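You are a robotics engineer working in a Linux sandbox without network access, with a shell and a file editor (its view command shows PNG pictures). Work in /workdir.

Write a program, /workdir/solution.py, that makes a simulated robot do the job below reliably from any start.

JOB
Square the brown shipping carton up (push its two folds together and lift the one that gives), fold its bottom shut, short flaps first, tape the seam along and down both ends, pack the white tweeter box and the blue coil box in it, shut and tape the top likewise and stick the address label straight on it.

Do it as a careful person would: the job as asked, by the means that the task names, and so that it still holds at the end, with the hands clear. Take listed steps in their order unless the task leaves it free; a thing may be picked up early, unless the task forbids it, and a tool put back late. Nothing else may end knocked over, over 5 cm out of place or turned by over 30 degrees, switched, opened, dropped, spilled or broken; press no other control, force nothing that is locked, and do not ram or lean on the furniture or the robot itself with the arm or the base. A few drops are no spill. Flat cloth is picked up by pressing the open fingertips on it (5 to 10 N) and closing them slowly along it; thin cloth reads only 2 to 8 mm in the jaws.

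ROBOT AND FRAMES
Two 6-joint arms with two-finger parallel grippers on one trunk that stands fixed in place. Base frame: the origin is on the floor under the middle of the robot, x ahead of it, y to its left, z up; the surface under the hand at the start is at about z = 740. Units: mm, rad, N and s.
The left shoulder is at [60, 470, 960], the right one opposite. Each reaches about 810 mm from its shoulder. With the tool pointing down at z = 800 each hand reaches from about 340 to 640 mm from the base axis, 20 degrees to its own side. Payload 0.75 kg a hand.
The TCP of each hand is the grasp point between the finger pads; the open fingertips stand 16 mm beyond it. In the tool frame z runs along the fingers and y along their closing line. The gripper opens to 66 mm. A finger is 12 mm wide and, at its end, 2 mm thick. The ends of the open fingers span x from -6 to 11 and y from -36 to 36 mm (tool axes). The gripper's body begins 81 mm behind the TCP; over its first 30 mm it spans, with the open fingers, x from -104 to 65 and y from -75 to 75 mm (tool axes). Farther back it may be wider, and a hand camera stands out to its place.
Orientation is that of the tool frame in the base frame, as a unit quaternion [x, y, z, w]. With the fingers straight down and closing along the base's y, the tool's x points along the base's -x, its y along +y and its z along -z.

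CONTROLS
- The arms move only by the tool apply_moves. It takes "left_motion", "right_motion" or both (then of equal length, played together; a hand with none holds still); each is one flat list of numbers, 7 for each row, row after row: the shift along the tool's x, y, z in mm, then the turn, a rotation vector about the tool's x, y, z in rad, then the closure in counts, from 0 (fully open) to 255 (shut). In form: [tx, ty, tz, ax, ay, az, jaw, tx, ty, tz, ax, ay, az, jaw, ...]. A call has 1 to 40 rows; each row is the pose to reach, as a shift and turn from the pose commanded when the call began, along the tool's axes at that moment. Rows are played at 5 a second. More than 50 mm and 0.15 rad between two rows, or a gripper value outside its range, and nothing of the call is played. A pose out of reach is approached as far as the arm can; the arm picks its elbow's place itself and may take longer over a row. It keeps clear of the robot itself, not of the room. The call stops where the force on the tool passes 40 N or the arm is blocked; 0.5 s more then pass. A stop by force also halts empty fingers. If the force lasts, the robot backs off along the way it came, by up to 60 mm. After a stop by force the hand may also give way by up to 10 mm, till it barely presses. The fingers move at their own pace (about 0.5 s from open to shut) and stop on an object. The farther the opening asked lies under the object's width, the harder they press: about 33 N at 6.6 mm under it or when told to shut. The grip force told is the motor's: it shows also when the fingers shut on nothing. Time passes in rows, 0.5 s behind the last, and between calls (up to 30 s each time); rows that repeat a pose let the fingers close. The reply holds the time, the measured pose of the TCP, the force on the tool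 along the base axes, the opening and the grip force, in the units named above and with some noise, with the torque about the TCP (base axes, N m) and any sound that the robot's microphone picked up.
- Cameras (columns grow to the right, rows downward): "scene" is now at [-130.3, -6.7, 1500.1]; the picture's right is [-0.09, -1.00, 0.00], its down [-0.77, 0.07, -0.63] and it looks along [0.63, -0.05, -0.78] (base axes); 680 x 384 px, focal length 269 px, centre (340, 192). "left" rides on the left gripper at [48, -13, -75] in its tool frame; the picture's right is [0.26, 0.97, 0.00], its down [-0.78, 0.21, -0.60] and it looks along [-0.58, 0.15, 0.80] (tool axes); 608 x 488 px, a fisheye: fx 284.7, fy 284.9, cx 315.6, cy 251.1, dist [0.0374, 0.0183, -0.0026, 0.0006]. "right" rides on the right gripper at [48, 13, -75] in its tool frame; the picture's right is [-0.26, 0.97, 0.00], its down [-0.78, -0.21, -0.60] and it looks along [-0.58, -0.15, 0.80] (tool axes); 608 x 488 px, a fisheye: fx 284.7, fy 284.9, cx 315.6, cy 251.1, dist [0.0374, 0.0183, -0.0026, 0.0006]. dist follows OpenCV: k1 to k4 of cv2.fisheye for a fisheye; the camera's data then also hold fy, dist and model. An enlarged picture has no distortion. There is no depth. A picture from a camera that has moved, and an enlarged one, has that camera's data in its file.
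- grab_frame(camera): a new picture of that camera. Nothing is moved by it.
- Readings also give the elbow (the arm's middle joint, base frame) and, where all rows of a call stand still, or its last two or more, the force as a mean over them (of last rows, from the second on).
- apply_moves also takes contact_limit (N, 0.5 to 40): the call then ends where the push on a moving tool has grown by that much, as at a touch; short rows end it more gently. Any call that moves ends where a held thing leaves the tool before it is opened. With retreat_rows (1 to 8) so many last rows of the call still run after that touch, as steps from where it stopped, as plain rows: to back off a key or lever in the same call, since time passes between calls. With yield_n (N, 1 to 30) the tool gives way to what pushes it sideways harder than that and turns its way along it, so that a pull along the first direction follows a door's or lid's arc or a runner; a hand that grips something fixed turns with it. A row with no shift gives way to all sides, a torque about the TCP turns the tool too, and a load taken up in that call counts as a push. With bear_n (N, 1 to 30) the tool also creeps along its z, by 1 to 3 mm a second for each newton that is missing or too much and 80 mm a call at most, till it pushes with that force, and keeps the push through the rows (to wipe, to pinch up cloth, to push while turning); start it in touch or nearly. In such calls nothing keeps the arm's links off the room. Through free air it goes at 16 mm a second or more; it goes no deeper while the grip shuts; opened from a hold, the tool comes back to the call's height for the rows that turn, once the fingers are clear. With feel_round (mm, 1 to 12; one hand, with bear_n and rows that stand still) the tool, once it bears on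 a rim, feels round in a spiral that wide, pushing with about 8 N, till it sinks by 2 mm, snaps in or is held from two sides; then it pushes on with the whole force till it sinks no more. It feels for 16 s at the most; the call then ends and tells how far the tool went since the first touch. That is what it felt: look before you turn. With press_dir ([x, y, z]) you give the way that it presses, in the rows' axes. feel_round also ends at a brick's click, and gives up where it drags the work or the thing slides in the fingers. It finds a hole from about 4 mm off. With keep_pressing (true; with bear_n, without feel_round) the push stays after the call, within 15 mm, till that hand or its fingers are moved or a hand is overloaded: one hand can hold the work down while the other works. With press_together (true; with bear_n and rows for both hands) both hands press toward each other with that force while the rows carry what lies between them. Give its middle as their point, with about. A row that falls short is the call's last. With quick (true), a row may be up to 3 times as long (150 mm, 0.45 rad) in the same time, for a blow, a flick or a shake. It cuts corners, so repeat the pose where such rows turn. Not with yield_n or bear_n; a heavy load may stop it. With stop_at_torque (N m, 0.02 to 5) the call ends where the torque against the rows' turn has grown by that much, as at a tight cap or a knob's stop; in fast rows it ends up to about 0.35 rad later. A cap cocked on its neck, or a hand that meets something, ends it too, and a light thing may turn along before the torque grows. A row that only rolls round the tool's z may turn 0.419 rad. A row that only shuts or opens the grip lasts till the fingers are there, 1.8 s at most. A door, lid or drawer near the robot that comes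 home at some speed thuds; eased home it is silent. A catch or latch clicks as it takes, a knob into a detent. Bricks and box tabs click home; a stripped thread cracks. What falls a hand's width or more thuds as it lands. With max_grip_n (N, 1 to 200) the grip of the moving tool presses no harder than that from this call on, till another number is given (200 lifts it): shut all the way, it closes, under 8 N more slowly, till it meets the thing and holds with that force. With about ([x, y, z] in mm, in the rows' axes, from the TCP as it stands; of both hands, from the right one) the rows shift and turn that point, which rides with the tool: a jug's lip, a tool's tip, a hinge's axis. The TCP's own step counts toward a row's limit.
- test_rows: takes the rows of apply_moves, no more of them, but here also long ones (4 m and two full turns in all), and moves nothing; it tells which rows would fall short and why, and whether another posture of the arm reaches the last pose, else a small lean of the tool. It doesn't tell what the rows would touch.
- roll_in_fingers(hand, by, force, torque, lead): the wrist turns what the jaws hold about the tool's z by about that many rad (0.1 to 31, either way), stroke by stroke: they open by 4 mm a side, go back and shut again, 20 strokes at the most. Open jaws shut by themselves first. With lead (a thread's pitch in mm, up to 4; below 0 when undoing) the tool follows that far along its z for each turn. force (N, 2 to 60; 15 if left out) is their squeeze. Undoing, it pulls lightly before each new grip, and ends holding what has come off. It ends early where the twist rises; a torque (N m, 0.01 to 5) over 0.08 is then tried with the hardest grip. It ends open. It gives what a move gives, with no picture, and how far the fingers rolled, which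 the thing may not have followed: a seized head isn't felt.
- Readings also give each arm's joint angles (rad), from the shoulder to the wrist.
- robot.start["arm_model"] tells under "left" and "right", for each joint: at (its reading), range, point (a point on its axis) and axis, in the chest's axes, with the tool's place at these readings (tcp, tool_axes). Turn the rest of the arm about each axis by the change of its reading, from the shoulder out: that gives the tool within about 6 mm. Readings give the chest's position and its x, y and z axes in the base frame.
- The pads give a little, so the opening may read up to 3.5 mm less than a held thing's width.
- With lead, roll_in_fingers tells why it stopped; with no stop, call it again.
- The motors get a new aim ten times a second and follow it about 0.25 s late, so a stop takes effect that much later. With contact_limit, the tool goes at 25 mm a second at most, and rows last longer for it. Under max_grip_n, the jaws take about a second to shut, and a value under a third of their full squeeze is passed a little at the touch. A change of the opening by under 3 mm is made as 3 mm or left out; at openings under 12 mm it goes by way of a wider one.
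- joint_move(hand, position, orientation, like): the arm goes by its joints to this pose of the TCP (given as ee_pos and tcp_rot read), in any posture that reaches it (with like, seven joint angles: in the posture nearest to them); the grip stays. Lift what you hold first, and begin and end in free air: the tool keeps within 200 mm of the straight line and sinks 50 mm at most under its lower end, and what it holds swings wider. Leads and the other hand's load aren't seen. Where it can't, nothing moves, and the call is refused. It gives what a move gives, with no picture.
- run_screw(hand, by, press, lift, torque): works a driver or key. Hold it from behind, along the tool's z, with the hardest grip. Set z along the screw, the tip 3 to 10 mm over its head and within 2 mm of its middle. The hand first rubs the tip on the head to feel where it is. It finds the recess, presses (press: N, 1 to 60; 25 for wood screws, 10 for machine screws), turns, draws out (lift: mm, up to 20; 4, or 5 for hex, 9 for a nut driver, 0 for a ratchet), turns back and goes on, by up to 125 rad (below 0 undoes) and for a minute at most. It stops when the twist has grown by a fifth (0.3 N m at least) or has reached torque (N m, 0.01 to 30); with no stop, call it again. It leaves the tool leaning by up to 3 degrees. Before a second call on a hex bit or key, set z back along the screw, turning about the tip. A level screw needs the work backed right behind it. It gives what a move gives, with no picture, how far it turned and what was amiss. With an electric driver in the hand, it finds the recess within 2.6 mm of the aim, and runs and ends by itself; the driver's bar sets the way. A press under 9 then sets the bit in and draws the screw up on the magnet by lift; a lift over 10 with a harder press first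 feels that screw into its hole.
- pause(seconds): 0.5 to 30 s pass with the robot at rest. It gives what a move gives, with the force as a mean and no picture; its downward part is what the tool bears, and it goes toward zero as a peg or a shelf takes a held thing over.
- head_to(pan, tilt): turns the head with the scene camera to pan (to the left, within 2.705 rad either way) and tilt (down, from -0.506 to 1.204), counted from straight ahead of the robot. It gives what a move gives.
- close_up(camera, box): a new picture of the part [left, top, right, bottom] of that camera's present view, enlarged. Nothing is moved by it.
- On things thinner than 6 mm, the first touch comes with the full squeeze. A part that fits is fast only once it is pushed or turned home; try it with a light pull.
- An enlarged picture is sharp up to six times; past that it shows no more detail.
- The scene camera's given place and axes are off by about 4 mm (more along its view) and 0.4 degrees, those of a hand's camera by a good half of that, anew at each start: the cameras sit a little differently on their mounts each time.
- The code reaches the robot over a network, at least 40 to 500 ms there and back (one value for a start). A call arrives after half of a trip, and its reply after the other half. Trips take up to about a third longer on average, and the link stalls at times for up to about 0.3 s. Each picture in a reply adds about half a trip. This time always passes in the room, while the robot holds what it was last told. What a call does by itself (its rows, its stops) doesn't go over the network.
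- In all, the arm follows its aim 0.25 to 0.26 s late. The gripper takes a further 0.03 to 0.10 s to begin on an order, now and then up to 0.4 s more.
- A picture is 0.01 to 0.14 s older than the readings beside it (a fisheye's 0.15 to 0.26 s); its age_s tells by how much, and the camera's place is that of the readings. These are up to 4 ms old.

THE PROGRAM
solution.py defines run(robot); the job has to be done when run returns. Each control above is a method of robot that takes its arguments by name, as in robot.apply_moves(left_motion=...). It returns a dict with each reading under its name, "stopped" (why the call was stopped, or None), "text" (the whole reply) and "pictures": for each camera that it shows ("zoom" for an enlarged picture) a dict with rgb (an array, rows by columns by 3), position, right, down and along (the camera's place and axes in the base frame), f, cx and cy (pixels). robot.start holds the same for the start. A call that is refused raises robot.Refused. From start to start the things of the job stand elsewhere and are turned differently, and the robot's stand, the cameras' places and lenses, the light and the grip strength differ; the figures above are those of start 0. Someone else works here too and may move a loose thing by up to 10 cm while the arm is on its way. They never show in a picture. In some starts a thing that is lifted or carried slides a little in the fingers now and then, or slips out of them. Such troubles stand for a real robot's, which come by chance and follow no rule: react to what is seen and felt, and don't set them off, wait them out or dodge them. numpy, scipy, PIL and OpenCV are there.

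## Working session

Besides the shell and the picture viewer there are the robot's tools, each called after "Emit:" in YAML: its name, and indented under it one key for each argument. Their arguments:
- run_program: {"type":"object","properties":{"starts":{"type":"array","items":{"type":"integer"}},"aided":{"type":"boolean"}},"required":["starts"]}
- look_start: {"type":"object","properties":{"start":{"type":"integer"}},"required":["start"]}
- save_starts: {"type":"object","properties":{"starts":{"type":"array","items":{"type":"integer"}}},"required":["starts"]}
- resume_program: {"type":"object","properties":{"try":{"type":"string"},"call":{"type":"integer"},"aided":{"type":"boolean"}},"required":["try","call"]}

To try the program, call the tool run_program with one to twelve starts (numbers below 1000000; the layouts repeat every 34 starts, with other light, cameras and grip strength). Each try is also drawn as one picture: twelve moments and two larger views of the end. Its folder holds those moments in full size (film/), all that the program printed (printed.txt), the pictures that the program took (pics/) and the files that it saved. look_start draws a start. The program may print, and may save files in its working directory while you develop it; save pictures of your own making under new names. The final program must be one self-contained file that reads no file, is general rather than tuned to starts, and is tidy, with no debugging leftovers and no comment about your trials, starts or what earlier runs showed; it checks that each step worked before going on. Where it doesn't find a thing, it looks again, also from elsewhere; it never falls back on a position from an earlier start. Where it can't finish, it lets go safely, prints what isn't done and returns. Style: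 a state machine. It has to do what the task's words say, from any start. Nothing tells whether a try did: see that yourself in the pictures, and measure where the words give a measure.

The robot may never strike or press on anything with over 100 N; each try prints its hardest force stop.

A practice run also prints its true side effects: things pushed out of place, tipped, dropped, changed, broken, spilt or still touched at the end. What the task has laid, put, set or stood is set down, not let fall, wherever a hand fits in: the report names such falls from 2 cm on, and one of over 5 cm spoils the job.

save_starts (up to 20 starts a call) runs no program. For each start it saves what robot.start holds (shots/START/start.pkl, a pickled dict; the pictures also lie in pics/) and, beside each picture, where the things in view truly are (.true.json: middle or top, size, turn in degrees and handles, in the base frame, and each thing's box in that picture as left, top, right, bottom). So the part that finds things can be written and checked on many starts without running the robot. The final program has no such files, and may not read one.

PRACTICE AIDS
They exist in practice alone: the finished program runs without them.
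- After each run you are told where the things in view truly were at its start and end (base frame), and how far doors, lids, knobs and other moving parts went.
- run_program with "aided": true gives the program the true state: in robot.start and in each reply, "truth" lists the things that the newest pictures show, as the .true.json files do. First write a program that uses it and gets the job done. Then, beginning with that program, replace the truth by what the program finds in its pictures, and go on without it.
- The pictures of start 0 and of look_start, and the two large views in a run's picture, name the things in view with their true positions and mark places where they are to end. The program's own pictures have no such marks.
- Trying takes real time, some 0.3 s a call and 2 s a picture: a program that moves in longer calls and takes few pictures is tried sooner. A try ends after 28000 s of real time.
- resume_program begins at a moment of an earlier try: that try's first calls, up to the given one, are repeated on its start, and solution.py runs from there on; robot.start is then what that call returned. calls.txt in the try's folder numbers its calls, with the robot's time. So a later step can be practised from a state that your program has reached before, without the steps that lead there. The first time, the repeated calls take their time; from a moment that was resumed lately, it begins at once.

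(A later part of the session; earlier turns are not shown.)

```bash
cd /workdir && sed -n 1,25p solution.py; echo ......; sed -n 530,640p solution.py; echo ......; sed -n 950,1090p solution.py; cat tools/build.py | head -60; cat tools/last.sh tools/lg.sh; ls | head -50
```

```text
"""Square, fold, tape, pack, shut and label a shipping carton with two arms.

The job is a state machine (class Job, at the end of the file). Things are found by fitting simple solid
models to the pictures; the same fit calibrates the arms and the cameras. Lengths are in mm, and angles
are in degrees except for joint angles and rotation vectors.
"""
import collections
import contextlib
import functools
import itertools
import re
from collections import namedtuple

import cv2
import numpy as np
from scipy.ndimage import map_coordinates
from scipy.spatial.transform import Rotation

# ---------------------------------------------------------------- geometry

X, Y, Z = np.eye(3)
LEFT, RIGHT = HANDS = 'left', 'right'
TABLE = 740.0


......

# ---------------------------------------------------------------- the things of the job
# Each model turns [x, y, yaw, ...] into solids.

LENGTH, WIDTH, WALL, FLAP, CARD = 220.0, 150.0, 101.0, 74.0, 3.5
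LONG_HINGE, SHORT_HINGE = 52.0, 48.0            # from the middle of the walls
SPRUNG = 53.0                                   # the angle that a folded long flap springs back to
FLAT_LENGTH, FLAT_WIDTH = 370.0, 252.5
BOXES = {'white': (56.0, 75.0, 48.0), 'blue': (50.0, 85.0, 40.0)}
TRAY, TRAY_FLOOR = (190.0, 140.0, 13.0), TABLE + 5
LABEL, FEEDER_TOP = (115.0, 76.5), TABLE + 75
HANDLE = vec(-234.5, 33.5, 0)                   # in the gun's axes: from the roller, x along the handle
GUN_RESTS = [(0, 0), (180, 0), (-90, -20.6), (-90, 49.4), (90, -6.8)]   # roll and pitch: on either side, the tape or the roller


def placed(values, z, parts):
    axes = turn(Z, values[2])
    return [Solid(at(values, z) + axes @ vec(*offset), axes, shape, colour) for offset, shape, colour in parts]


def flat_carton(values):
    """About its middle; the yaw points from the short top panel to the long one."""
    return placed(values, TABLE, [((-75, 0, 1.75), block(218, FLAT_WIDTH, CARD), 'card'),
                                  ((75, 0, 10.5), block(219, FLAT_WIDTH, CARD), 'card'),
                                  ((0.5, 0, 5.5), block(FLAT_LENGTH - 1, 245, 5), 'card')])


def tube(middle, axes, shear, upper, lower):
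    """The opened carton: x runs along the long walls, z along the tube. The flaps at its two ends are folded
    inward by the angles in `upper` and `lower`, in the order -x, +x, -y, +y."""
    across = heading(shear)
    solids = []
    for k, (offset, along, length, hinge) in enumerate([
            (-X * LENGTH / 2, -across, WIDTH, SHORT_HINGE), (X * LENGTH / 2, across, WIDTH, SHORT_HINGE),
            (-across * WIDTH / 2, X, LENGTH, LONG_HINGE), (across * WIDTH / 2, -X, LENGTH, LONG_HINGE)]):
        out = np.cross(along, Z)
        wall = np.stack([along, -out, Z], 1)
        solids.append(Solid(middle + axes @ (offset + out * CARD / 2), axes @ wall, block(length + 3, CARD, WALL), 'card'))
        for end, angle in ((1, upper[k]), (-1, lower[k])):
            flap = wall @ turn(X, -end * angle)
            place = offset + Z * end * hinge + flap @ vec(0, -CARD / 2, end * FLAP / 2)
            solids.append(Solid(middle + axes @ place, axes @ flap, block(length - 4, CARD, FLAP), 'card'))
    return solids


def lying_carton(values, shut=False):
    """About the long wall that it lies on: [x, y, yaw, shear]. Its far end may be shut."""
    middle = Frame(values)(WIDTH / 2 * cos(values[3]), 0, CARD + WIDTH / 2 * sin(values[3]))
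    return tube(middle, turn(Z, values[2]) @ turn(X, 90), values[3], [0] * 4, [90 * shut] * 4)


def wall_middle(on_flaps):
    return TABLE + LONG_HINGE + (FLAP if on_flaps else 0.3)


def standing_carton(values, on_flaps):
    """On its top flaps or on its shut bottom: [x, y, yaw, four upper flap angles, shear]. Folded flaps keep it square."""
    shear = values[7] if on_flaps and values[3] < 45 else 90
    return tube(at(values, wall_middle(on_flaps)), turn(Z, values[2]), shear, values[3:7], [90 * (not on_flaps)] * 4)


def shut_carton(values):
    return standing_carton([*values, 90, 90, 90, 90], False)


def tray(values):
    rim = tuple((x * (TRAY[0] / 2 - 13) + 13 * cos(a + b), y * (TRAY[1] / 2 - 13) + 13 * sin(a + b))
                for a, x, y in ((0, 1, 1), (90, -1, 1), (180, -1, -1), (270, 1, -1)) for b in (0, 45, 90))
    return placed(values, TABLE, [((0, 0, 8), prism(rim, 5), 'orange')])


def box(name, values, floor=TRAY_FLOOR):
    width, length, height = BOXES[name]
    top = (0, block(width, length, 1)) if name == 'white' else (12.3, block(43, 45, 1))
    return placed(values, floor, [((0, 0, height / 2 - 0.5), block(width, length, height - 1), name),
                                  ((0, top[0], height - 0.5), top[1], 'bright')])


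def feeder(values):
    """About the label's middle; the yaw points from the label's free end into the feeder."""
    return placed(values, TABLE, [((30, 0, 36), block(108, 118, 72), 'dark'),
                                  ((0, 0, FEEDER_TOP - TABLE), block(*LABEL, 0.5), 'bright')])


def label(middle, axes):
    return [Solid(middle, axes, block(*LABEL, 0.5), 'white')]


def stuck_label(values):
    return label(at(values, wall_middle(False) + LONG_HINGE + CARD), turn(Z, values[2]))


def gun(roller, axes):
    """The tape gun about its roller; z points to the side that is up as it lies."""
    plate = prism(((6, 2), (-75, 72), (-180, 72), (-180, 18), (-5, -6)), 3)
    parts = [((-105.5, 59, 1.5), drum(53.7, 47), 'orange'), (HANDLE + X * 3, block(124, 21, 31), 'red'),
             ((0, 0, -27.5), plate, None), ((0, 0, 0), drum(12, 52), None), ((-105.5, 59, 27), block(14, 14, 4), None)]
    return [Solid(roller + axes @ vec(*offset), axes, shape, colour) for offset, shape, colour in parts]


def resting_gun(values):
    """About the middle of its handle: [x, y, yaw], and after a fall also its roll and pitch."""
    roll, pitch = values[3:] if len(values) > 3 else (0, 0)
    axes = turn(Z, values[2]) @ turn(Y, pitch) @ turn(X, roll)
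    lowest = min(corners(solid)[:, 2].min() for solid in gun(-axes @ HANDLE, axes) if solid.colour != 'red')
    return gun(at(values, TABLE - lowest) - axes @ HANDLE, axes)


# ---------------------------------------------------------------- the robot

SCENE = 'scene'
......
    return best[1]


class Scene:
    """The things on the table, the looks that find them, and the hands' ways between them."""

    def __init__(self, rig):
        self.rig, self.things = rig, {}
        self.front, self.left, self.back = 220.0, 180.0, 590.0
        self.free_hands = HANDS

    def solids(self, *but):
        return [solid for name, thing in self.things.items() if name not in but for solid in thing.solids]

    def obstacles(self, *but):
        """The things, and what stands behind the work."""
        return self.solids(*but) + [Solid(vec(self.back + 100, -340, 880), np.eye(3), block(200, 460, 280), None)]

    def travel(self, hand, goal, load=TIP, **options):
        """Takes a hand through free air to the goal; after a stop it goes on slowly."""
        arm, other = self.rig.arms[hand], self.rig.arms[HANDS[hand == LEFT]]
        for step in (40, 15, 15, 15):
            arm.trim[:] = 0
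            way = functools.partial(route, hand, obstacles=[TABLE_TOP, *self.obstacles(), *gripper(other.aim)], load=load)
            try:
                path = way(arm.aim, goal)
            except Trouble:
                aside = PARK[hand]._replace(gap=arm.aim.gap)
                path = way(arm.aim, aside) + way(aside, goal)
            with contextlib.suppress(Stopped):
                self.rig.move({hand: path}, step, 0.13, **options)
                if norm(arm.lag) < (15 if arm.in_step else 7):
                    arm.play += arm.shortfall()[0] * [[0.08], [0.2]]
                    return
                self.rig.take_over(hand)
        raise Trouble(f'the {hand} hand is held up on its way')

    def park(self, *hands):
        for hand in hands:
            arm = self.rig.arms[hand]
            if norm(arm.aim.place - PARK[hand].place) > 1:
                self.travel(hand, PARK[hand]._replace(gap=arm.aim.gap))

    def table_edge(self):
        """The strip where the table's front edge shows; it may be as brown as the card."""
        return Solid(vec(self.front - 21, WORKPLACE[1], TABLE - 1), np.eye(3), block(48, 1400, 1), 'card')

    def in_front(self, thing):
        """What may hide the thing, or be taken for it."""
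        return ([ROBOT_BODY, self.table_edge()] + [solid for other in self.things.values() if other is not thing for solid in other.solids]
                + [solid for arm in self.rig.arms.values() for solid in gripper(arm.pose._replace(gap=arm.gap))])

    def match(self, thing, pictures, reach):
        """The thing's best fit: at its last place, or where its colours show near there."""
        others = self.in_front(thing)
        guesses = thing.values, search(pictures[0], thing.model, thing.values, reach, range(-30, 31, 6), others)
        fits = [fit(lambda values: (thing.model(values), pictures), guess, thing.spread, others) for guess in guesses]
        return max(fits, key=lambda found: found.count * found.share)

    def glance(self, name, *cameras, reach=110):
        """Looks at a thing with the hands where they are; tells whether it was seen."""
        thing = self.things[name]
        found = self.match(thing, [self.rig.look(camera, thing.corners) for camera in cameras], reach)
        if found.sure:
            thing.update(found.values)
        return found.sure

    def locate(self, name):
        """Finds a thing with empty hands: where it was, else with the hands out of the way, else anywhere."""
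        if not self.glance(name, SCENE):
            self.park(*self.free_hands)
            self.seek(name, self.things[name], turns=88)
        return self.things[name]

    def overview(self, camera):
        """A picture of the whole table; a hand goes overhead for it, and back."""
        if camera == SCENE:
            return self.rig.look(SCENE)
        self.travel(camera, OVERHEAD[camera], rest=6)
        picture = self.rig.look(camera)
        self.park(camera)
        return picture

    def sight(self, name, thing, picture, reach, turns):
        """Searches an overview for the thing and rates the find: by a close look, else by the hand camera's picture."""
        self.things[name] = thing
        thing.values = search(picture, thing.model, thing.values, reach, range(-turns, turns + 1, 8), self.in_front(thing))
        found = self.match(thing, [self.rig.look(SCENE, thing.corners)], 25)
        if not found.sure and picture['camera'] != SCENE:
            found = self.match(thing, [picture], 25)
        thing.update(found.values)
        return found.share ** 2 * found.count * found.sure

    def seek(self, name, *ways, reach=160, turns=180):
        """Looks for a thing that rests in one of these ways, and gives the number of that way. It looks near the last
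        place, then all over the table; with the scene camera, then from above with the hand cameras."""
        hands = sorted(self.free_hands, key=lambda hand: norm(OVERHEAD[hand].place - ways[0].place))
        for picture in map(self.overview, (SCENE, *hands)):
            for middle, radius in ((ways[0].place, reach), (WORKPLACE, 480)):
                finds = [way.at(middle) for way in ways]
                ratings = [self.sight(name, thing, picture, radius, turns) for thing in finds]
                self.things[name] = finds[np.argmax(ratings)] if max(ratings) else ways[0]
                if max(ratings):
                    return np.argmax(ratings)
        raise Trouble(f'the {name} cannot be found')

    def measure(self, hand, held, solids_at):
        """Where a held thing is from the pose that the hand aims at, as the scene camera and the right one see it."""
        aim, errors = self.rig.arms[hand].aim, self.rig.arms[RIGHT].errors

        def moved(values):
            return Pose(values[:3] + matrix(values[3:6]) @ held.place, matrix(values[3:6]) @ held.axes)

        def solids(values):
            return solids_at(aim.place + aim.axes @ moved(values).place, aim.axes @ moved(values).axes)

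        def model(values):
            return solids(values), [far, corrected(near, errors + np.pad(values[6:], (0, 7)))]

        far, near = self.rig.look(SCENE, skeleton(solids(np.zeros(6)))), self.rig.look(RIGHT)
        fits = (fit(model, np.eye(11)[4] * pivot, [8, 8, 8, 0.12, 0.12, 0.004] + [0.006] * 5, self.in_front(None), (40, 25, 14, 8, 5, 4))
                for pivot in (0, 0.2, -0.2, 0.4))
        found = best(fits, lambda found: found.share, 0.5)[1]
        check(found.share > 0.3 and found.count >= 20, f'the {hand} hand has lost what it held')
        return moved(found.values)

    def reach_for(self, name, planner):
        """Takes the hands to the start of the plan for a thing, and follows the thing if it is moved meanwhile."""
        thing, hidden = self.locate(name), False
        for _ in range(4):
            plan, before = planner(thing.values), thing.values
            for hand, poses in plan.items():
                self.travel(hand, poses[0], rest=4)
            if not (self.glance(name, SCENE, *plan) or self.glance(name, SCENE) or hidden):
                self.park(*self.free_hands)
                thing = self.locate(name)
                hidden = apart(thing.values, before) < 12       # it is in its place, so it was only hidden by the hands
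            elif apart(thing.values, before) < 12:
                return offset(plan, dict.fromkeys(plan, at(thing.values - before, 0)))
        raise Trouble(f'the {name} does not stay in its place')

"""build.py -> final solution.py ; build.py x/EXP.py -> with the dev layer and an experiment appended"""
import sys,glob,py_compile
parts=sorted(glob.glob('/workdir/src/[a-y]_*.py'))
if len(sys.argv)>1: parts+=['/workdir/src/z_dev.py']+sys.argv[1:]
open('/workdir/solution.py','w').write(''.join(open(p).read() for p in parts))
py_compile.compile('/workdir/solution.py',doraise=True)
#!/bin/bash
# montage of last n pictures of latest run: last.sh n cols scale [pattern]
cd /workdir; d=$(ls -d runs/* | tail -1); echo $d; python3 tools/mont.py scratch/m.png ${2:-3} ${3:-0.7} $(ls $d/pics/*${4}*.png | grep -v 000_ | tail -${1:-9})
#!/bin/bash
# lg.sh [run-glob] [from-regex] : log of the latest (or given) run
cd /workdir; d=$(ls -d runs/${1:-}* | tail -1); echo $d; sed -n "/${2:-.}/,\$p" $d/log.txt
__pycache__
dev
pics
runs
scratch
shots
solution.py
src
start0
tools
x
```

```bash
cd /workdir && cat tools/shortchk.py; ls -d runs/* | tail -14; d=$(ls -d runs/* | tail -1); ls $d; ls $d/pics | wc -l; ls $d/pics | head -8; head -5 $d/calls.txt | cut -c1-300; sed -n 252,528p solution.py
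```

```text
from lib import *
import glob as gl
def rate(run,n,on_flaps):
    thing,pics,others,f=loadfit(run,n); o=[]
    for short in (90,45,0):
        t=Thing(functools.partial(standing_carton,on_flaps=on_flaps),[*f.values[:3],short,short,0,0,90],[8,8,8,8,5])
        g=fit(lambda v:(t.model(v),pics),t.values,t.spread,others); o.append((g.share**2*g.count*g.sure,g))
    return ' '.join('%4.0f(%.2f %s)'%(r,g.share,g.values[3:5].round().astype(int)) for r,g in o)+(' BAD' if np.argmax([r for r,_ in o]) else '')
for r in sorted(sum((gl.glob('/workdir/runs/%s*'%a) for a in sys.argv[1:]),[])):
    L=open(r+'/log.txt').read().split('\n'); k=0
    for a,b in zip(L,L[1:]):
        if a.startswith('STATE fold_long') and b.startswith('  see') and k<3:
            k+=1; print(r[-3:],a.split()[1][9:] or ' ',rate(r.split('/')[-1],b.split()[1],not a.split()[1].endswith('2')))
runs/152_start306
runs/153_start310
runs/154_start311
runs/154_start312
runs/154_start313
runs/154_start314
runs/154_start315
runs/154_start316
runs/154_start317
runs/154_start318
runs/154_start319
runs/154_start320
runs/154_start321
runs/154_start322
calls.txt
film
film.png
pics
printed.txt
solution.py
522
000_left.json
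000_left.png
000_right.json
000_right.png
000_scene.json
000_scene.png
008_scene.json
008_scene.png
1 1.1 s joint_move
2 2.0 s joint_move
3 7.6 s apply_moves
4 15.2 s apply_moves
5 16.3 s head_to


# ---------------------------------------------------------------- pictures

def project(picture, points):
    d = np.atleast_2d(points) - picture['position']
    x, y, z = d @ picture['right'], d @ picture['down'], d @ picture['along']
    if picture.get('model') == 'fisheye':
        r = np.hypot(x, y) + 1e-9
        t = np.arctan2(r, z)
        z = r / (t * np.polyval([*picture['dist'][::-1], 1], t * t))
    return np.stack([picture['cx'] + picture['f'] * x / z, picture['cy'] + picture.get('fy', picture['f']) * y / z], -1)


def rays(picture, pixels):
    x = (pixels[:, 0] - picture['cx']) / picture['f']
    y = (pixels[:, 1] - picture['cy']) / picture.get('fy', picture['f'])
    z = np.ones(len(x))
    if picture.get('model') == 'fisheye':
        t = r = np.hypot(x, y) + 1e-9
        for _ in range(10):
            t = r / np.polyval([*picture['dist'][::-1], 1], t * t)
        z = r / np.tan(t)
    d = np.outer(x, picture['right']) + np.outer(y, picture['down']) + np.outer(z, picture['along'])
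    return d / np.linalg.norm(d, axis=1, keepdims=True)


def tones(picture, cast, leeway):
    """How warm, how green and how light each pixel is, and whether it is grey under about this colour cast."""
    image = cv2.GaussianBlur(picture['rgb'].astype(np.float32), (0, 0), 0.8)
    r, g, b = np.moveaxis(np.log(image + 4), 2, 0)
    warm, green, light = r - b, g - (r + b) / 2, image.max(2)
    return warm, green, light, (np.abs(warm - cast) < leeway) & (np.abs(green) < 0.1) & (light > 90)


def colour_cast(picture):
    """How warm grey things come out in a camera's wide view."""
    warm, _, _, grey = tones(picture, 0, 0.45)
    return np.percentile(np.append(warm[grey], 0), 30)


def colours(picture):
    """For each colour of the job, how surely each pixel has it; the grey table is the reference."""
    maps = picture['maps']
    if not maps:
        warm, green, light, grey = tones(picture, picture['cast'] + 0.05, 0.25)
        plain = [np.median(m[grey]) for m in (warm, green, light)] if grey.mean() > 0.02 else (picture['cast'], 0.02, 170)
        warm, green, light = warm - plain[0], green - plain[1], light / plain[2]
        lit, red = ramp(light, 0.16, 0.26), ramp(-green, 0.13, 0.23)
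        neutral = 1 - ramp(np.abs(warm - 0.08), 0.2, 0.4)
        maps.update(card=ramp(warm, 0.17, 0.33) * lit * (1 - red), orange=ramp(warm, 0.62, 0.85) * lit * (1 - red),
                    red=red * ramp(warm, 0.2, 0.4) * lit, blue=ramp(-warm, 0.3, 0.55) * lit,
                    white=neutral * ramp(light, 0.45, 0.65), bright=neutral * ramp(light, 1.05, 1.2),
                    dark=(1 - ramp(light, 0.35, 0.55)) * (1 - ramp(np.abs(warm), 0.25, 0.45)),
                    warm=warm, light=np.log(light + 0.05))
        for name in maps:
            maps[name] = maps[name].astype(np.float16)
    return maps


def sample(picture, colour, pixels):
    """A colour map's values at these pixels."""
    values = colours(picture)[colour].astype(np.float32)
    return map_coordinates(values, [pixels[..., 1] - 0.5, pixels[..., 0] - 0.5], order=1, mode='nearest')


def inside(picture, pixels, rim=0):
    height, width = picture['rgb'].shape[:2]
    return ((pixels > rim) & (pixels < vec(width, height) - rim)).all(-1)


# ---------------------------------------------------------------- solid models

Shape = namedtuple('Shape', 'corners normals depths edges faces')
Solid = namedtuple('Solid', 'place axes shape colour')


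@functools.lru_cache(None)
def prism(outline, height):
    """A convex outline (anticlockwise) in the xy plane, given a height about that plane."""
    flat, n = np.array(outline, float), len(outline)
    corners = np.vstack([np.c_[flat, np.full(n, z)] for z in (-height / 2, height / 2)])
    normals = np.array([unit(np.cross(corners[(i + 1) % n] - corners[i], Z)) for i in range(n)] + [-Z, Z])
    edges, faces = [], []
    for i in range(n):
        j = (i + 1) % n
        edges += [(i, j), (n + i, n + j), (j, n + j)]
        faces += [(i, n), (i, n + 1), (i, j)]
    return Shape(corners, normals, (corners @ normals.T).max(0), np.array(edges), np.array(faces))


def block(length, width, height):
    x, y = length / 2, width / 2
    return prism(((-x, -y), (x, -y), (x, y), (-x, y)), height)


def drum(radius, height):
    return prism(tuple((radius * cos(a), radius * sin(a)) for a in range(0, 360, 15)), height)


def corners(solid):
    return solid.place + solid.shape.corners @ solid.axes.T


def first_hit(solids, eye, directions):
    """For each ray, the number of the nearest solid on it (-1 for none) and its distance."""
    nearest, distance = np.full(len(directions), -1), np.full(len(directions), np.inf)
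    for i, solid in enumerate(solids):
        normals = solid.shape.normals @ solid.axes.T
        slope = directions @ normals.T + 1e-12
        t = (solid.shape.depths - normals @ (eye - solid.place)) / slope
        enter, leave = np.where(slope < 0, t, -np.inf).max(1), np.where(slope > 0, t, np.inf).min(1)
        hit = (0 < enter) & (enter < leave) & (enter < distance)
        nearest[hit], distance[hit] = i, enter[hit]
    return nearest, distance


def clearance(points, solids):
    """How far the points keep off the solids, at least."""
    return min([(((points - s.place) @ s.axes) @ s.shape.normals.T - s.shape.depths).max(1).min() for s in solids], default=np.inf)


def skeleton(solids):
    """Points along the solids' edges."""
    ends = np.vstack([corners(solid)[solid.shape.edges] for solid in solids])
    return np.vstack([ends[:, 0] + (ends[:, 1] - ends[:, 0]) * share for share in np.arange(0, 1, 0.125)])


def carried(solids, owners, points):
    """Points given in their owners' axes, in the base frame."""
    places, axes = np.array([s.place for s in solids]), np.array([s.axes for s in solids])
    return places[owners] + np.einsum('nij,nj->ni', axes[owners], points)


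Outline = namedtuple('Outline', 'owners points pixels normals colours behind')
ALIKE = {'card': ('card', 'orange'), 'orange': ('card', 'orange'), 'white': ('white', 'bright')}


def outline(picture, solids, others=(), spacing=8.0):
    """Points on the solids' visible contours where the colour should change, with outward normals."""
    eye, owners, points, tangents = picture['position'], [], [], []
    for i, solid in enumerate(solids):
        shape = solid.shape
        facing = shape.normals @ ((eye - solid.place) @ solid.axes) > shape.depths
        contour = facing[shape.faces[:, 0]] != facing[shape.faces[:, 1]]
        for a, b in shape.corners[shape.edges[contour & (solid.colour not in (None, 'dark'))]]:
            n = int(norm(b - a) / spacing)
            owners += [i] * n
            points += [a + (b - a) * (k + 1) / (n + 1) for k in range(n)]
            tangents += [solid.axes @ unit(b - a)] * n
    owners, points = np.array(owners), np.array(points)
    places = carried(solids, owners, points)
    pixels = project(picture, places)
    along = project(picture, places + np.array(tangents)) - pixels
    normals = along[:, ::-1] * vec(1, -1) / (np.linalg.norm(along, axis=1, keepdims=True) + 1e-9)
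    middles = np.array([corners(s).mean(0) for s in solids])[owners]
    normals *= -np.sign(((project(picture, places + (middles - places) * 0.01) - pixels) * normals).sum(1))[:, None]
    solids = [*solids, *others]
    names = np.array([str(s.colour) for s in solids] + ['table'])
    distance = np.linalg.norm(places - eye, axis=1)
    keep = inside(picture, pixels, 6) & ((places - eye) @ picture['along'] > 0.45 * distance)
    owners, points, pixels, normals, distance = (a[keep] for a in (owners, points, pixels, normals, distance))
    hit, depth = first_hit(solids, eye, rays(picture, pixels - normals * 0.3))
    keep = (names[hit] == names[owners]) & (depth > distance - 15)
    for out in (1.5, 4):
        hit, depth = first_hit(solids, eye, rays(picture, pixels + normals * out))
        alike = [other in ALIKE.get(own, (own,)) for own, other in zip(names[owners], names[hit])]
        keep &= ~np.array(alike, bool) & (depth > distance - 4)
    return Outline(owners[keep], points[keep], pixels[keep], normals[keep], names[owners][keep], names[hit][keep])


def edges_near(picture, line, reach, width=4):
    """How far out from each contour point its colour ends, whether it does, and whether an arm hides it."""
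    offsets = np.arange(-reach - width, reach + width + 1)
    pixels = line.pixels[:, None] + line.normals[:, None] * offsets[:, None]
    profile = np.zeros(pixels.shape[:2])
    for colour in set(line.colours):
        profile[line.colours == colour] = sample(picture, colour, pixels[line.colours == colour])
    side = np.linspace(0.5, 1, width)
    windows = functools.partial(np.lib.stride_tricks.sliding_window_view, window_shape=2 * width + 1, axis=1)
    drop = windows(profile) @ np.r_[side, 0, -side[::-1]] / side.sum()
    hidden = windows(sample(picture, 'dark', pixels))[:, :, width + 2:].mean(2) > 0.5
    hidden &= (line.behind != 'dark')[:, None]
    best = np.argmax(drop * ~hidden - 0.25 * np.abs(offsets[width:-width]) / reach, 1)
    rows = np.arange(len(best))
    near = pixels[rows[:, None], best[:, None] + width + np.arange(-3, 4)] - 0.5
    rgb = np.stack([map_coordinates(picture['rgb'][..., k], [near[..., 1], near[..., 0]], float, 1, 'nearest')
                    for k in range(3)], -1)
    rgb -= rgb[:, -1:]
    covered = np.clip((rgb * rgb[:, :1]).sum(2) / ((rgb[:, :1] ** 2).sum(2) + 1e-6), 0, 1).sum(1)
    good = (drop[rows, best] > 0.45) & ~hidden[rows, best] & (0 < best) & (best < 2 * reach)
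    return best - reach + np.clip(covered - 3.5, -1.5, 1.5), good, hidden[:, reach]


class Fit(namedtuple('Fit', 'values share count')):
    """Fitted values, with the share and the count of the contour points that lie on edges."""

    @property
    def sure(self):
        return self.share > 0.5 and self.count >= 20


def fit(model, guess, spread, others=(), reaches=(14, 8, 5, 4)):
    """Adjusts values till the contours of model(values) = (solids, pictures) lie on the pictures' edges."""
    guess, spread = np.array(guess, float), np.array(spread, float)
    values = guess.copy()
    for reach in reaches:
        solids, pictures = model(values)
        found, visible = [], 0
        for i, picture in enumerate(pictures):
            line = outline(picture, solids, others)
            if len(line.owners):
                offset, good, hidden = edges_near(picture, line, reach)
                visible += (good | ~hidden).sum()
                targets = line.pixels + line.normals * offset[:, None]
                found.append((i, line.owners[good], line.points[good], line.normals[good], targets[good]))

        def misses(trial):
            solids, pictures = model(trial)
            return np.concatenate([((project(pictures[i], carried(solids, owners, points)) - targets) * normals).sum(1)
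                                   for i, owners, points, normals, targets in found] + [[]])

        miss = misses(values)
        if len(miss) < 8:
            return Fit(values, 0.0, 0)
        slopes = np.stack([(misses(values + step * 0.01) - miss) / 0.01 for step in np.diag(spread)], 1)
        change = np.zeros(len(values))
        for scale in (reach / 2, reach / 3, max(1, reach / 5), max(0.8, reach / 8)):
            weight = 0.25 / (1 + ((miss + slopes @ change) / scale) ** 2) ** 2
            change = -np.linalg.solve(slopes.T @ (slopes * weight[:, None]) + np.eye(len(values)),
                                      slopes.T @ (weight * miss) + (values - guess) / spread)
        values = values + change * spread
    count = int((np.abs(miss + slopes @ change) < 3).sum())
    return Fit(values, count / visible, count)


def from_above(picture, colour, middle, half, cell):
    """A colour map as seen on the level plane through `middle`; rows run along x, columns along y."""
    line = np.arange(-half, half + 1) * cell
    grid = middle + np.stack(np.meshgrid(line, line, [0.0], indexing='ij'), -1).reshape(-1, 3)
    pixels = project(picture, grid)
    return (sample(picture, colour, pixels) * inside(picture, pixels)).reshape(len(line), -1).astype(np.float32)


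def search(picture, model, guess, reach, turns, others=()):
    """The values, but for x, y and yaw as guessed, at which the model best matches the picture's colours."""
    eye, points = picture['position'], np.vstack([corners(s) for s in model(guess) if s.colour])
    middle = at(guess, points[:, 2].mean())
    size = np.linalg.norm(points - middle, axis=1).max() * 1.3
    cell = np.clip(size / 40, 2.5, 6)
    half, extra = int(size / cell) + 6, int(reach / cell)
    names = sorted({s.colour for s in model(guess) if s.colour})

    def drawing(solids, half):
        """The solids as seen on the plane: the number of each cell's colour, 255 for any other."""
        drawn = np.zeros((2 * half + 1,) * 2, np.uint8)
        for solid in sorted(solids, key=lambda s: -norm(s.place - eye)):
            d = corners(solid) - eye
            if d[:, 2].max() < -20:
                cells = ((eye + d * ((middle[2] - eye[2]) / d[:, 2:]) - middle)[:, 1::-1] / cell + half) * 16
                cv2.fillConvexPoly(drawn, cv2.convexHull(cells.astype(np.int32)),
                                   names.index(solid.colour) + 1 if solid.colour in names else 255, shift=4)
        return drawn

    covered = drawing([s for s in others if corners(s)[:, 2].max() > points[:, 2].min() + 8], half + extra) > 0
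    maps = [np.where(covered, np.float32(0.4), from_above(picture, name, middle, half + extra, cell)) for name in names]
    best = (-np.inf, None)
    for yaw in guess[2] + np.array(turns, float):
        drawn, score = drawing(model([*guess[:2], yaw, *guess[3:]]), half), 0
        for k, values in enumerate(maps):
            own = (drawn == k + 1).astype(np.float32)
            ring = cv2.dilate(own, np.ones((9, 9))) * (drawn != k + 1) * (drawn != 255)
            score = score + cv2.matchTemplate(values, own / max(own.sum(), 1) - ring / max(ring.sum(), 1), cv2.TM_CCORR)
        i, j = np.unravel_index(np.argmax(score), score.shape)
        if score[i, j] > best[0]:
            best = score[i, j], vec(guess[0] + (i - extra) * cell, guess[1] + (j - extra) * cell, yaw, *guess[3:])
    return best[1]
```

```bash
cd /workdir && sed -n 873,913p solution.py; cat src/z_dev.py; ls x | tail -20; cat tools/lib.py | head -60; cat tools/mont.py
```

```text
class Thing:
    """A model, its values as last seen or expected, and how far those beyond x, y and yaw may be off. Only so many
    values are kept from a look; the others stay as expected."""

    def __init__(self, model, values, spread=(), kept=3):
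        self.model, self.values, self.spread, self.kept = model, vec(*values), vec(12, 12, 6, *spread), kept

    def at(self, place):
        return Thing(self.model, [*place[:2], *self.values[2:]], self.spread[3:], self.kept)

    def update(self, seen):
        self.values = np.r_[seen[:self.kept], self.values[self.kept:]]

    @property
    def solids(self):
        return self.model(self.values)

    @property
    def corners(self):
        return np.vstack([corners(solid) for solid in self.solids])

    @property
    def place(self):
        return at(self.values, TABLE)

    @property
    def yaw(self):
        return self.values[2]


def taped(picture, line, across):
    """Whether tape covers both sides of a line on the carton, with no three points in a row left bare. Tape is of a
    warmer colour than the card beside it."""
    def warmth(aside):
        return np.minimum(*(sample(picture, 'warm', project(picture, np.array(line) + across * aside * side)) for side in (-1, 1)))

    return np.convolve(warmth(10) - warmth(50) < 0.22, np.ones(3)).max() < 3




# ---------------------------------------------------------------- development layer
import pickle, time, io, types, os
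np.set_printoptions(precision=0, suppress=True, linewidth=200)
TRUTH = {}
DEV = dict(resume=None, stop=None, verbose=(), tries=1, state=None, patch=None)
G = globals(); lying_gun = resting_gun
def slim(p): return {**p, 'maps': {}}
def F(v): return ','.join('%.0f' % x for x in np.ravel(v))
LOG = []
def log(*a):
    line = ' '.join(str(x) for x in a); LOG.append(line)
    open('log.txt', 'a').write(line + '\n')
_call = Rig.call
def _counted(self, control, **kw):
    r = _call(self, control, **kw)
    self.calls = getattr(self, 'calls', 0) + 1
    if 'out of reach' in r.get('text', ''): log('  TEXT', self.calls, [l for l in r['text'].split('\n') if 'out of reach' in l])
    self.last = {k: v for k, v in r.items() if k.endswith('force') or k == 'clock'}
    if r.get('truth'):
        for t in r['truth']: TRUTH[t['name'].replace('brown shipping carton', 'C').strip()] = t
    return r
Rig.call = _counted
class _P(pickle.Pickler):
    def persistent_id(s, o):
        if o is s.robot: return 'ROBOT'
        if isinstance(o, (type, types.FunctionType)) and G.get(getattr(o, '__name__', '')) is o: return o.__name__
class _U(pickle.Unpickler):
    def persistent_load(s, k): return s.robot if k == 'ROBOT' else G[k]
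def save(job, name):
    if job.rig.view: job.rig.view = slim(job.rig.view)
    with open(name, 'wb') as f: p = _P(f); p.robot = job.rig.robot; p.dump(job)
def load(robot, name):
    with open(name, 'rb') as f: u = _U(f); u.robot = robot; return u.load()
def truth_line():
    T = TRUTH; s = ' '.join('%s%s=%.0f' % (k.split()[1][0], k.split()[2][0], t['now']) for k, t in sorted(T.items()) if 'now' in t and k[0] == 'C' and abs(t['now']) > 1.5)
    if 'C' in T: s += ' C %s y%.0f t%.0f' % (F(T['C']['centre']), T['C']['yaw'], T['C']['tilt'])
    if 'C inside' in T: s += ' I %s' % F(T['C inside']['top'])
    return s
_move = Rig.move
def peek(rig):
    TRUTH.clear(); c = JOB[0].things[CARTON]; rig.look(SCENE, c.corners + Z * 20); log('     T', rig.calls, truth_line())
JOB = []
def _logged_move(self, plan, *a, **k):
    n = len(next(iter(plan.values())))
    if JOB[0].entering in DEV.get('trace', ()) and n > 1 and not a and type(self.robot).__name__ != 'Mock':
        for i in range(n): _logged_move(self, part(plan, i, i + 1), **k); peek(self)
        return
    try: _move(self, plan, *a, **k)
    except Trouble as e: log('  !', self.calls, str(e)[:110]); raise
    finally:
        if not getattr(self, 'quiet', 0):
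            log('  m', self.calls, *['%s %s lag %s g%.0f F%s' % (h[0], F(self.arms[h].pose.place + self.arms[h].pose.axes @ TIP), F(self.arms[h].lag), self.arms[h].gap, F(self.last.get(h + '_ft_force', 0))) for h in plan])
Rig.move = _logged_move
_advance = Rig.advance
def _logged_advance(self, hand, *a, **k):
    self.quiet = 1
    try: r = _advance(self, hand, *a, **k)
    finally: self.quiet = 0
    log('  adv', self.calls, r, *['%s %s lag %s F%s' % (h[0], F(self.arms[h].pose.place + self.arms[h].pose.axes @ TIP), F(self.arms[h].lag), F(self.last.get(h + '_ft_force', 0))) for h in (hand, k.get('against')) if h])
    return r
Rig.advance = _logged_advance
_match = Scene.match
def _logged_match(self, thing, pictures, *a):
    f = _match(self, thing, pictures, *a); name = [k for k, t in self.things.items() if t is thing]
    log('  see', self.rig.calls, name[0][:6] if name else '', F(f.values), '%.2f/%d' % (f.share, f.count), truth_line() if name == [CARTON] else ''); TRUTH.clear()
    save_fit(self, thing, pictures, f)
    return f
def save_fit(self, thing, pictures, f):
    with open('fit%d.pkl' % self.rig.calls, 'wb') as o:
        p = _P(o); p.robot = self.rig.robot; p.dump((thing, [{**slim(q), 'rgb': cv2.imencode('.png', q['rgb'])[1]} for q in pictures], self.in_front(thing), f))
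Scene.match = _logged_match
_measure = Scene.measure
def _logged_measure(self, hand, held, solids_at):
    G['fit'] = (lambda *a, **k: FITS.append((a, _fit(*a, **k))) or FITS[-1][1])
    try: held = _measure(self, hand, held, solids_at); return held
    finally:
        G['fit'] = _fit; aim, h = self.rig.arms[hand].aim, held; A = aim.axes @ h.axes; r = aim.place + aim.axes @ h.place; (a, f) = FITS.pop()
        s = '  %s %d %.2f/%d in %s at %s lean %.0f side %.0f' % (solids_at.__name__, self.rig.calls, f.share, f.count, F(h.place), F(r), np.degrees(np.arccos(-A[2, 0])), np.degrees(np.arcsin(A[2, 2 if hand == RIGHT else 1])))
        g = TRUTH.get('red tape gun') if hand == RIGHT else None
        if g: s += ' err %s' % F(r + A @ vec(-141.5, 50.5, 0) - g['centre'])
        if hand == LEFT: g = TRUTH.get('address label', {}); s += ' az %.1f T %s %s %s' % (wrap(azimuth(A[:, 1]), 180), g.get('centre'), g.get('yaw'), g.get('tilt'))
        log(s); solids, pics = a[0](f.values)
        with open('held%d.pkl' % self.rig.calls, 'wb') as o:
            p = _P(o); p.robot = self.rig.robot; p.dump((solids, [{**slim(q), 'rgb': cv2.imencode('.png', q['rgb'])[1]} for q in pics], a[3], f))
_fit, FITS = fit, []
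Scene.measure = _logged_measure
class Halt(BaseException): pass
_let_go = Job.let_go
def _counted_let_go(self):
    import sys, traceback
    if not isinstance(sys.exc_info()[1], Trouble): print('BUG', traceback.format_exc()[-600:])
    _let_go(self); DEV['tries'] -= 1
    if DEV['tries'] <= 0: raise Halt
Job.let_go = _counted_let_go
def _wrap(name):
    f = getattr(Job, name)
    @functools.wraps(f)
    def state(self):
        self.entered = getattr(self, 'entered', 0) + 1
        key = '%s%s' % (name, '' if self.on_flaps else '2'); n = self.rig.calls = getattr(self.rig, 'calls', 0)
        self.entering = name; save(self, 'm%d.pkl' % n)
        log('STATE', key, n, 't=%.0f' % getattr(self.rig, 'last', {}).get('clock', 0)); print(key, n, end=' | ')
        if DEV['stop'] and key in DEV['stop'] and self.entered > self.first: raise Halt
        return f(self)
    setattr(Job, name, state)
def states():
    import re
    return [k for k in 'survey make_room lay_out push_open take_fold raise_fold find_carton overbend stand_up fold_short fold_long hold_flaps take_gun tape check_tape lay_over pack take_label lay_label press_label tidy_up find_label find_gun topple_gun fetch_gun shove_gun'.split() + DEV.get('more', []) if hasattr(Job, k)]
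def mock_up(robot):
    V, edges = pickle.load(open('/workdir/scratch/layouts.pkl', 'rb'))[robot.number]
    M = {CARTON: flat_carton, PARTS_TRAY: tray, 'white': functools.partial(box, 'white'), 'blue': functools.partial(box, 'blue'), TAPE_GUN: resting_gun, FEEDER: feeder}
    def survey(self): self.things.update({k: Thing(m, V[k]) for k, m in M.items()}); self.front, self.left, self.back = edges
    def soft(ok, what):
        if not ok and any(w in what for w in ('no room', 'reach', 'cannot follow', 'free way', 'come to its')): raise Trouble(what)
    Scene.survey = survey; Scene.calibrate = lambda s: None; Scene.glance = lambda s, *a, **k: True; G['check'] = soft
    def adv(self, hand, way, distance, *a, **k):
        d = 22 if k.get('against') or k.get('level') else min(14, distance) if distance < 60 else 40
        self.shift(hand, way * d); return d
    Rig.advance = adv; Scene.measure = lambda s, hand, held, m: held; G['save'] = lambda *a: None
    for k, v in DEV.get('mock', {}).items(): setattr(Job, k, v)
_wrapped = []
def run(robot):
    open('log.txt', 'w')
    if not _wrapped: _wrapped.extend(_wrap(k) for k in states())
    if (type(robot).__name__ == 'Mock'): mock_up(robot)
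    if DEV.get('marks') and not (type(robot).__name__ == 'Mock'):
        def miss(m):
            j = load(robot, '/workdir/runs/' + m + '.pkl')
            return sum(norm(forward(h, j.arms[h].joints).place - robot.start[h + '_ee_pos']) for h in HANDS)
        m = min(DEV['marks'], key=miss); DEV.update(resume=m, **DEV['marks'][m]); print(m, 'miss %.1f' % miss(m))
    if DEV['resume'] and not (type(robot).__name__ == 'Mock'):
        job = load(robot, '/workdir/runs/' + DEV['resume'] + '.pkl'); job.entered -= 1
        for arm in job.arms.values():
            arm.read(robot.start)
            if not hasattr(arm, 'play'): arm.play, arm.trim = vec((0.12, 1.1, 0.38, 0.1, 0.2, 0.18), (0, -0.5, -0.1, 0, -0.1, 0)), np.zeros((2, 6))
        if not hasattr(job.rig, 'casts'): job.rig.casts = {c: colour_cast({'rgb': cv2.imread('/workdir/runs/%s/pics/000_%s.png' % (DEV['resume'].split('/')[0], c))[:, :, ::-1].copy()}) for c in (SCENE, *HANDS)}
        if not hasattr(job, 'stroked'):
            job.stroked, job.way_down = False, None
            for k, t in job.things.items():
                t.kept = 4 if getattr(t.model, 'func', 0) is lying_carton else 3
                if getattr(t.model, 'func', 0) is standing_carton: t.values, t.spread = np.delete(t.values, 3), np.delete(t.spread, 3)
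                if t.model is shut_carton: t.values, t.spread = t.values[:3], t.spread[:3]
            if job.gun_home is None: job.gun_home = job.things[TAPE_GUN].values.copy()
            if job.held_gun: job.way_down = gun_plan(job.gun_home)[RIGHT][::-1]
        for t in job.things.values():
            if getattr(t.model, 'func', 0) is standing_carton and len(t.values) == 7: t.values, t.spread = np.r_[t.values, 90], np.r_[t.spread, 5]
        job.aside = getattr(job, 'aside', 0)
        state = getattr(job, DEV['state'] or job.entering)
    else: job = Job(robot); state = job.survey
    JOB[:] = [job]
    job.first = getattr(job, 'entered', 0) + 1
    if DEV['patch']: DEV['patch'](job)
    try: job.run(state)
    except Halt: pass
    print('calls', job.rig.calls)
a.py
b.py
c1.py
d1.py
drop.py
full.py
l4.py
multi.py
pop.py
r.py
t.py
t1.py
t57.py
tg.py
"""dev helper: from lib import * gives the program's names plus drawing aids"""
import glob as _g,pickle,json,time,sys,os
for _f in sorted(_g.glob('/workdir/src/[a-y]_*.py')): exec(compile(open(_f).read(),_f,'exec'),globals())
np.set_printoptions(precision=1,suppress=True,linewidth=200)
def loadpic(f):
    c=json.load(open(f.replace('.png','.json')))
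    for k in ('position','right','down','along'): c[k]=np.array(c[k])
    c['rgb']=cv2.imread(f)[:,:,::-1].copy();c['maps']={};c['cast']=0.03;return c
def draw(pic,solids,col=(0,255,0),im=None):
    if im is None: im=np.ascontiguousarray(pic['rgb'][:,:,::-1]).copy()
    for p in outline(pic,solids,(),3).pixels: im[int(p[1]),int(p[0])]=col
    return im
def wire(pic,solids,col=(0,255,0),im=None):
    if im is None: im=np.ascontiguousarray(pic['rgb'][:,:,::-1]).copy()
    for s in solids:
        c=corners(s)
        for a,b in s.shape.edges:
            P=project(pic,np.linspace(c[a],c[b],6))
            if np.abs(P).max()<5000: cv2.polylines(im,[(P*16-8).astype(np.int32)],False,col,1,cv2.LINE_AA,4)
    return im
def mont(ims,cols,scale=1,out='/workdir/scratch/m.png'):
    H=max(i.shape[0] for i in ims);W=max(i.shape[1] for i in ims);rows=-(-len(ims)//cols);M=np.zeros((rows*H,cols*W,3),np.uint8)
    for k,i in enumerate(ims): M[k//cols*H:k//cols*H+i.shape[0],k%cols*W:k%cols*W+i.shape[1]]=i
    cv2.imwrite(out,cv2.resize(M,None,fx=scale,fy=scale,interpolation=cv2.INTER_AREA))
def truth_of(s):
    T={}
    for c in ('scene','left','right'):
        for t in json.load(open(f'/workdir/shots/{s}/pics/000_{c}.true.json'))['things']: T[t['name'].replace('brown shipping carton','C').strip()]=t
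    return T
def hits(pic,solids,others=(),reach=4,k=2,crop=True,pad=25):
    """contour points: green = edge found within 2px, red = not, blue = hidden"""
    L=outline(pic,solids,others,5);off,good,hid=edges_near(pic,L,reach)
    im=cv2.resize(np.ascontiguousarray(pic['rgb'][:,:,::-1]),None,fx=k,fy=k,interpolation=cv2.INTER_CUBIC)
    for p,n,o,g,h in zip(L.pixels,L.normals,off,good,hid):
        cv2.circle(im,tuple((p*k).astype(int)),1,(0,255,0) if g and abs(o)<2 else (0,255,255) if g else (255,0,0) if h else (0,0,255),-1)
    if crop and len(L.pixels):
        a=np.maximum(L.pixels.min(0)-pad,0).astype(int)*k;b=(L.pixels.max(0)+pad).astype(int)*k;im=im[a[1]:b[1],a[0]:b[0]]
    return im
def truevals(T):
    V={}
    for k,nm in ((CARTON,'C'),(PARTS_TRAY,'orange parts tray'),('white','white tweeter box'),('blue','blue coil box'),(TAPE_GUN,'red tape gun'),(FEEDER,'address label')):
        if nm in T:
            c=vec(*T[nm]['centre']);y=T[nm]['yaw']
            if k==CARTON: c=c+75*heading(y)
            if k==TAPE_GUN: c=vec(*T[nm]['handles'][0])
            if k==FEEDER: y+=90
            V[k]=vec(c[0],c[1],y)
    return V
def models(): return {CARTON:flat_carton,PARTS_TRAY:tray,'white':functools.partial(box,'white'),'blue':functools.partial(box,'blue'),TAPE_GUN:resting_gun,FEEDER:feeder}
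def fitin(im,W,H):
    s=min(W/im.shape[1],H/im.shape[0]);return cv2.resize(im,None,fx=s,fy=s,interpolation=cv2.INTER_AREA)
lying_gun=resting_gun
import types as _t
class _U(pickle.Unpickler):
    def persistent_load(s,k): return None if k=='ROBOT' else globals()[k]
def rundir(r): return sorted(_g.glob('/workdir/runs/%s*'%r))[-1]
def loadfit(r,n):
    thing,pics,others,f=_U(open('%s/fit%s.pkl'%(rundir(r),n),'rb')).load()
    for p in pics: p['rgb']=cv2.imdecode(p['rgb'],1);p.setdefault('cast',colour_cast({'rgb':cv2.imread('%s/pics/000_%s.png'%(rundir(r),p['camera']))[:,:,::-1].copy()}) if os.path.exists(rundir(r)+'/pics/000_scene.png') else 0.03)
    return thing,pics,others,f
import sys
from PIL import Image, ImageDraw
# usage: mont.py out cols scale files...
out=sys.argv[1]; cols=int(sys.argv[2]); sc=float(sys.argv[3]); fs=sys.argv[4:]
ims=[Image.open(f).convert('RGB') for f in fs]
ims=[i.resize((int(i.width*sc),int(i.height*sc)),Image.LANCZOS) for i in ims]
w=max(i.width for i in ims);h=max(i.height for i in ims)
W=Image.new('RGB',(w*cols,h*((len(ims)+cols-1)//cols)))
for k,i in enumerate(ims):
    ImageDraw.Draw(i).text((3,3),fs[k].split('/')[-1],fill=(255,255,0))
    W.paste(i,(k%cols*w,k//cols*h))
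W.save(out)
```

```bash
cd /workdir && grep -l "STATE fold_long" runs/*/log.txt | wc -l; grep -l "STATE fold_long" runs/*/log.txt | tail -40 | tr '\n' ' '; echo; f=$(grep -l "STATE fold_long2" runs/*/log.txt | tail -1); echo $f; awk '/STATE fold_short/{p=1} /STATE hold_flaps/{p=0} p' $f | cut -c1-190 | tail -42; awk '/STATE pack/{p=1} /STATE fold_short/{p=0} p' $f | cut -c1-150 | tail -16
```

```text
163
runs/135_start267/log.txt runs/137_start229/log.txt runs/139_start208/log.txt runs/139_start270/log.txt runs/139_start276/log.txt runs/139_start277/log.txt runs/139_start280/log.txt runs/139_start281/log.txt runs/139_start282/log.txt runs/139_start283/log.txt runs/139_start284/log.txt runs/139_start285/log.txt runs/139_start286/log.txt runs/139_start287/log.txt runs/141_start208/log.txt runs/142_start283/log.txt runs/142_start288/log.txt runs/142_start289/log.txt runs/142_start290/log.txt runs/142_start291/log.txt runs/142_start292/log.txt runs/142_start293/log.txt runs/142_start294/log.txt runs/142_start295/log.txt runs/142_start296/log.txt runs/142_start297/log.txt runs/142_start298/log.txt runs/150_start299/log.txt runs/150_start300/log.txt runs/150_start301/log.txt runs/150_start302/log.txt runs/150_start303/log.txt runs/150_start304/log.txt runs/150_start305/log.txt runs/150_start306/log.txt runs/150_start307/log.txt runs/150_start308/log.txt runs/150_start309/log.txt runs/150_start310/log.txt runs/153_start310/log.txt 
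runs/153_start310/log.txt
     T 866 bt=-10 bw=90 lb=90 lt=5 lw=90 rb=90 rw=90 C 242,-210,792 y94 t90 I 319,-206,748
  m 867 l 326,-72,877 lag 2,3,-1 g65 F-10,24,0 r 339,-337,886 lag 1,-4,-1 g65 F-11,-10,4
     T 868 bt=-10 bw=90 lb=90 lt=15 lw=90 rb=90 rt=14 rw=90 C 242,-210,792 y94 t90 I 319,-206,748
  m 869 l 328,-86,873 lag 3,3,1 g65 F-10,25,-1 r 338,-324,880 lag 1,-4,-1 g65 F-11,-9,4
     T 870 bb=90 bt=-10 bw=90 lb=90 lt=30 lw=90 rb=90 rt=29 rw=90 C 242,-210,792 y94 t90 I 319,-206,748
  m 871 l 329,-96,865 lag 3,5,-0 g65 F-10,26,1 r 338,-312,874 lag 2,-3,1 g65 F-10,-10,3
     T 872 bb=90 bt=-10 bw=90 fb=90 lb=90 lt=45 lw=90 rb=90 rt=43 rw=90 C 242,-210,792 y94 t90 I 319,-206,748
  m 873 l 330,-107,858 lag 4,2,4 g65 F-10,26,1 r 338,-302,863 lag 3,-2,1 g66 F4,-1,10
     T 874 bb=90 bt=-10 bw=90 fb=90 lb=90 lt=59 lw=90 rb=90 rt=57 rw=90 C 242,-210,792 y94 t90 I 319,-206,748
  m 875 l 330,-114,847 lag 4,2,6 g65 F-9,22,6 r 338,-296,852 lag 3,-2,3 g66 F3,-3,9
     T 876 bb=90 bt=-10 bw=90 fb=90 lb=90 lt=72 lw=90 rb=90 rt=70 rw=90 C 242,-210,792 y94 t90 I 319,-206,748
  m 877 l 331,-118,833 lag 4,0,6 g66 F-9,21,5 r 338,-292,837 lag 2,-1,2 g66 F3,-1,10
     T 878 bb=90 bt=-10 bw=90 fb=90 lb=90 lt=88 lw=90 rb=90 rt=85 rw=90 C 242,-210,792 y94 t90 I 319,-206,748
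  m 879 l 330,-119,821 lag 4,-2,8 g66 F4,-7,7 r 338,-293,824 lag 3,-0,3 g66 F1,3,10
     T 880 bb=90 bt=-10 bw=90 fb=90 lb=90 lt=101 lw=90 rb=90 rt=97 rw=90 C 242,-210,792 y94 t90 I 319,-206,748
  m 881 l 329,-115,808 lag 2,-3,8 g66 F3,-8,8 r 338,-296,811 lag 3,1,3 g66 F2,3,10
     T 882 bb=90 bt=-10 bw=90 fb=90 lb=90 lt=116 lw=90 rb=90 rt=111 rw=90 C 242,-210,792 y94 t90 I 319,-206,748
  m 883 l 328,-109,798 lag 2,-2,6 g66 F8,-18,1 r 339,-301,803 lag 3,1,2 g66 F1,2,8
     T 884 bb=90 bt=-10 bw=90 fb=90 lb=90 lt=126 lw=90 rb=90 rt=123 rw=90 C 242,-210,792 y94 t90 I 319,-206,748
  m 885 l 327,-107,798 lag 3,-1,1 g31 F10,-23,-2 r 338,-303,802 lag 3,-2,0 g31 F9,3,0
  ! 886 stopped in row 4 (right hand): the held thing left the tool; the commanded pose is now the measured one
  m 886 l 326,-99,796 lag 0,0,0 g22 F-5,10,1 r 336,-305,804 lag 0,0,0 g19 F-0,1,-1
  m 887 l 330,-112,813 lag 3,-5,17 g66 F-8,20,3 r 336,-303,804 lag 1,-0,0 g66 F-3,-1,-2
  m 888 l 330,-112,812 lag 3,-6,17 g66 F-8,18,2 r 336,-303,804 lag 0,0,0 g66 F-3,-1,-2
     T 889 bb=90 bt=-10 bw=90 fb=90 lb=90 lt=127 lw=90 rb=90 rt=107 rw=90 C 239,-206,792 y92 t90 I 316,-203,748
  m 890 l 331,-117,849 lag 4,-3,14 g66 F-0,2,-9 r 338,-296,845 lag 2,-1,2 g66 F1,-2,-11
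     T 891 bb=90 bt=-10 bw=90 fb=90 lb=90 lt=86 lw=90 rb=90 rt=88 rw=90 C 239,-206,792 y92 t90 I 316,-203,748
  m 892 l 327,-110,952 lag 0,-1,16 g66 F-0,2,-8 r 336,-302,946 lag -0,-2,3 g66 F0,2,-10
     T 893 bb=90 bt=-10 bw=90 lb=90 lt=86 lw=90 rb=90 rt=88 rw=90 C 239,-206,792 y92 t90 I 316,-203,748
STATE fold_long2 893 t=0
  see 894 carton 310,-200,-87,90,90,2,-13,90 1.00/131 bb=90 bt=-10 bw=90 lb=90 lt=86 lw=90 rb=90 rt=88 rw=90 C 239,-206,792 y92 t90 I 316,-203,748
  m 895 l 203,-157,974 lag 1,0,14 g0 F7,-23,1
  m 896 r 428,-134,966 lag 2,-0,6 g0 F-12,-8,-2
  see 899 carton 312,-202,-87,90,90,0,-11,90 0.98/236 bb=90 bt=-10 bw=90 fb=90 lb=90 lt=86 lw=90 rb=90 rt=88 rw=90 C 239,-206,792 y92 t90 I 316,-203,748
  m 900 l 204,-163,920 lag 0,-4,17 g0 F0,-4,7 r 430,-134,908 lag 2,1,5 g0 F3,1,6
  m 901 l 205,-161,905 lag 0,-2,2 g0 F-1,4,4 r 428,-135,902 lag 0,-0,0 g0 F3,2,7
  m 902 l 205,-160,904 lag 0,-1,1 g0 F2,-3,4
  m 903 l 203,-158,901 lag -1,0,-1 g0 F1,-5,5
  m 904 l 282,-159,858 lag -4,-4,13 g0 F3,-7,10 r 336,-138,849 lag 2,1,5 g0 F1,1,10
  adv 910 18.0 l 284,-159,846 lag -2,-4,20 F1,-4,16
  adv 913 9.0 r 337,-137,845 lag 3,1,9 F-4,-5,18
  m 914 l 284,-156,932 lag -2,-1,11 g0 F-2,2,-9 r 336,-142,924 lag 2,-3,2 g0 F0,0,-10
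```

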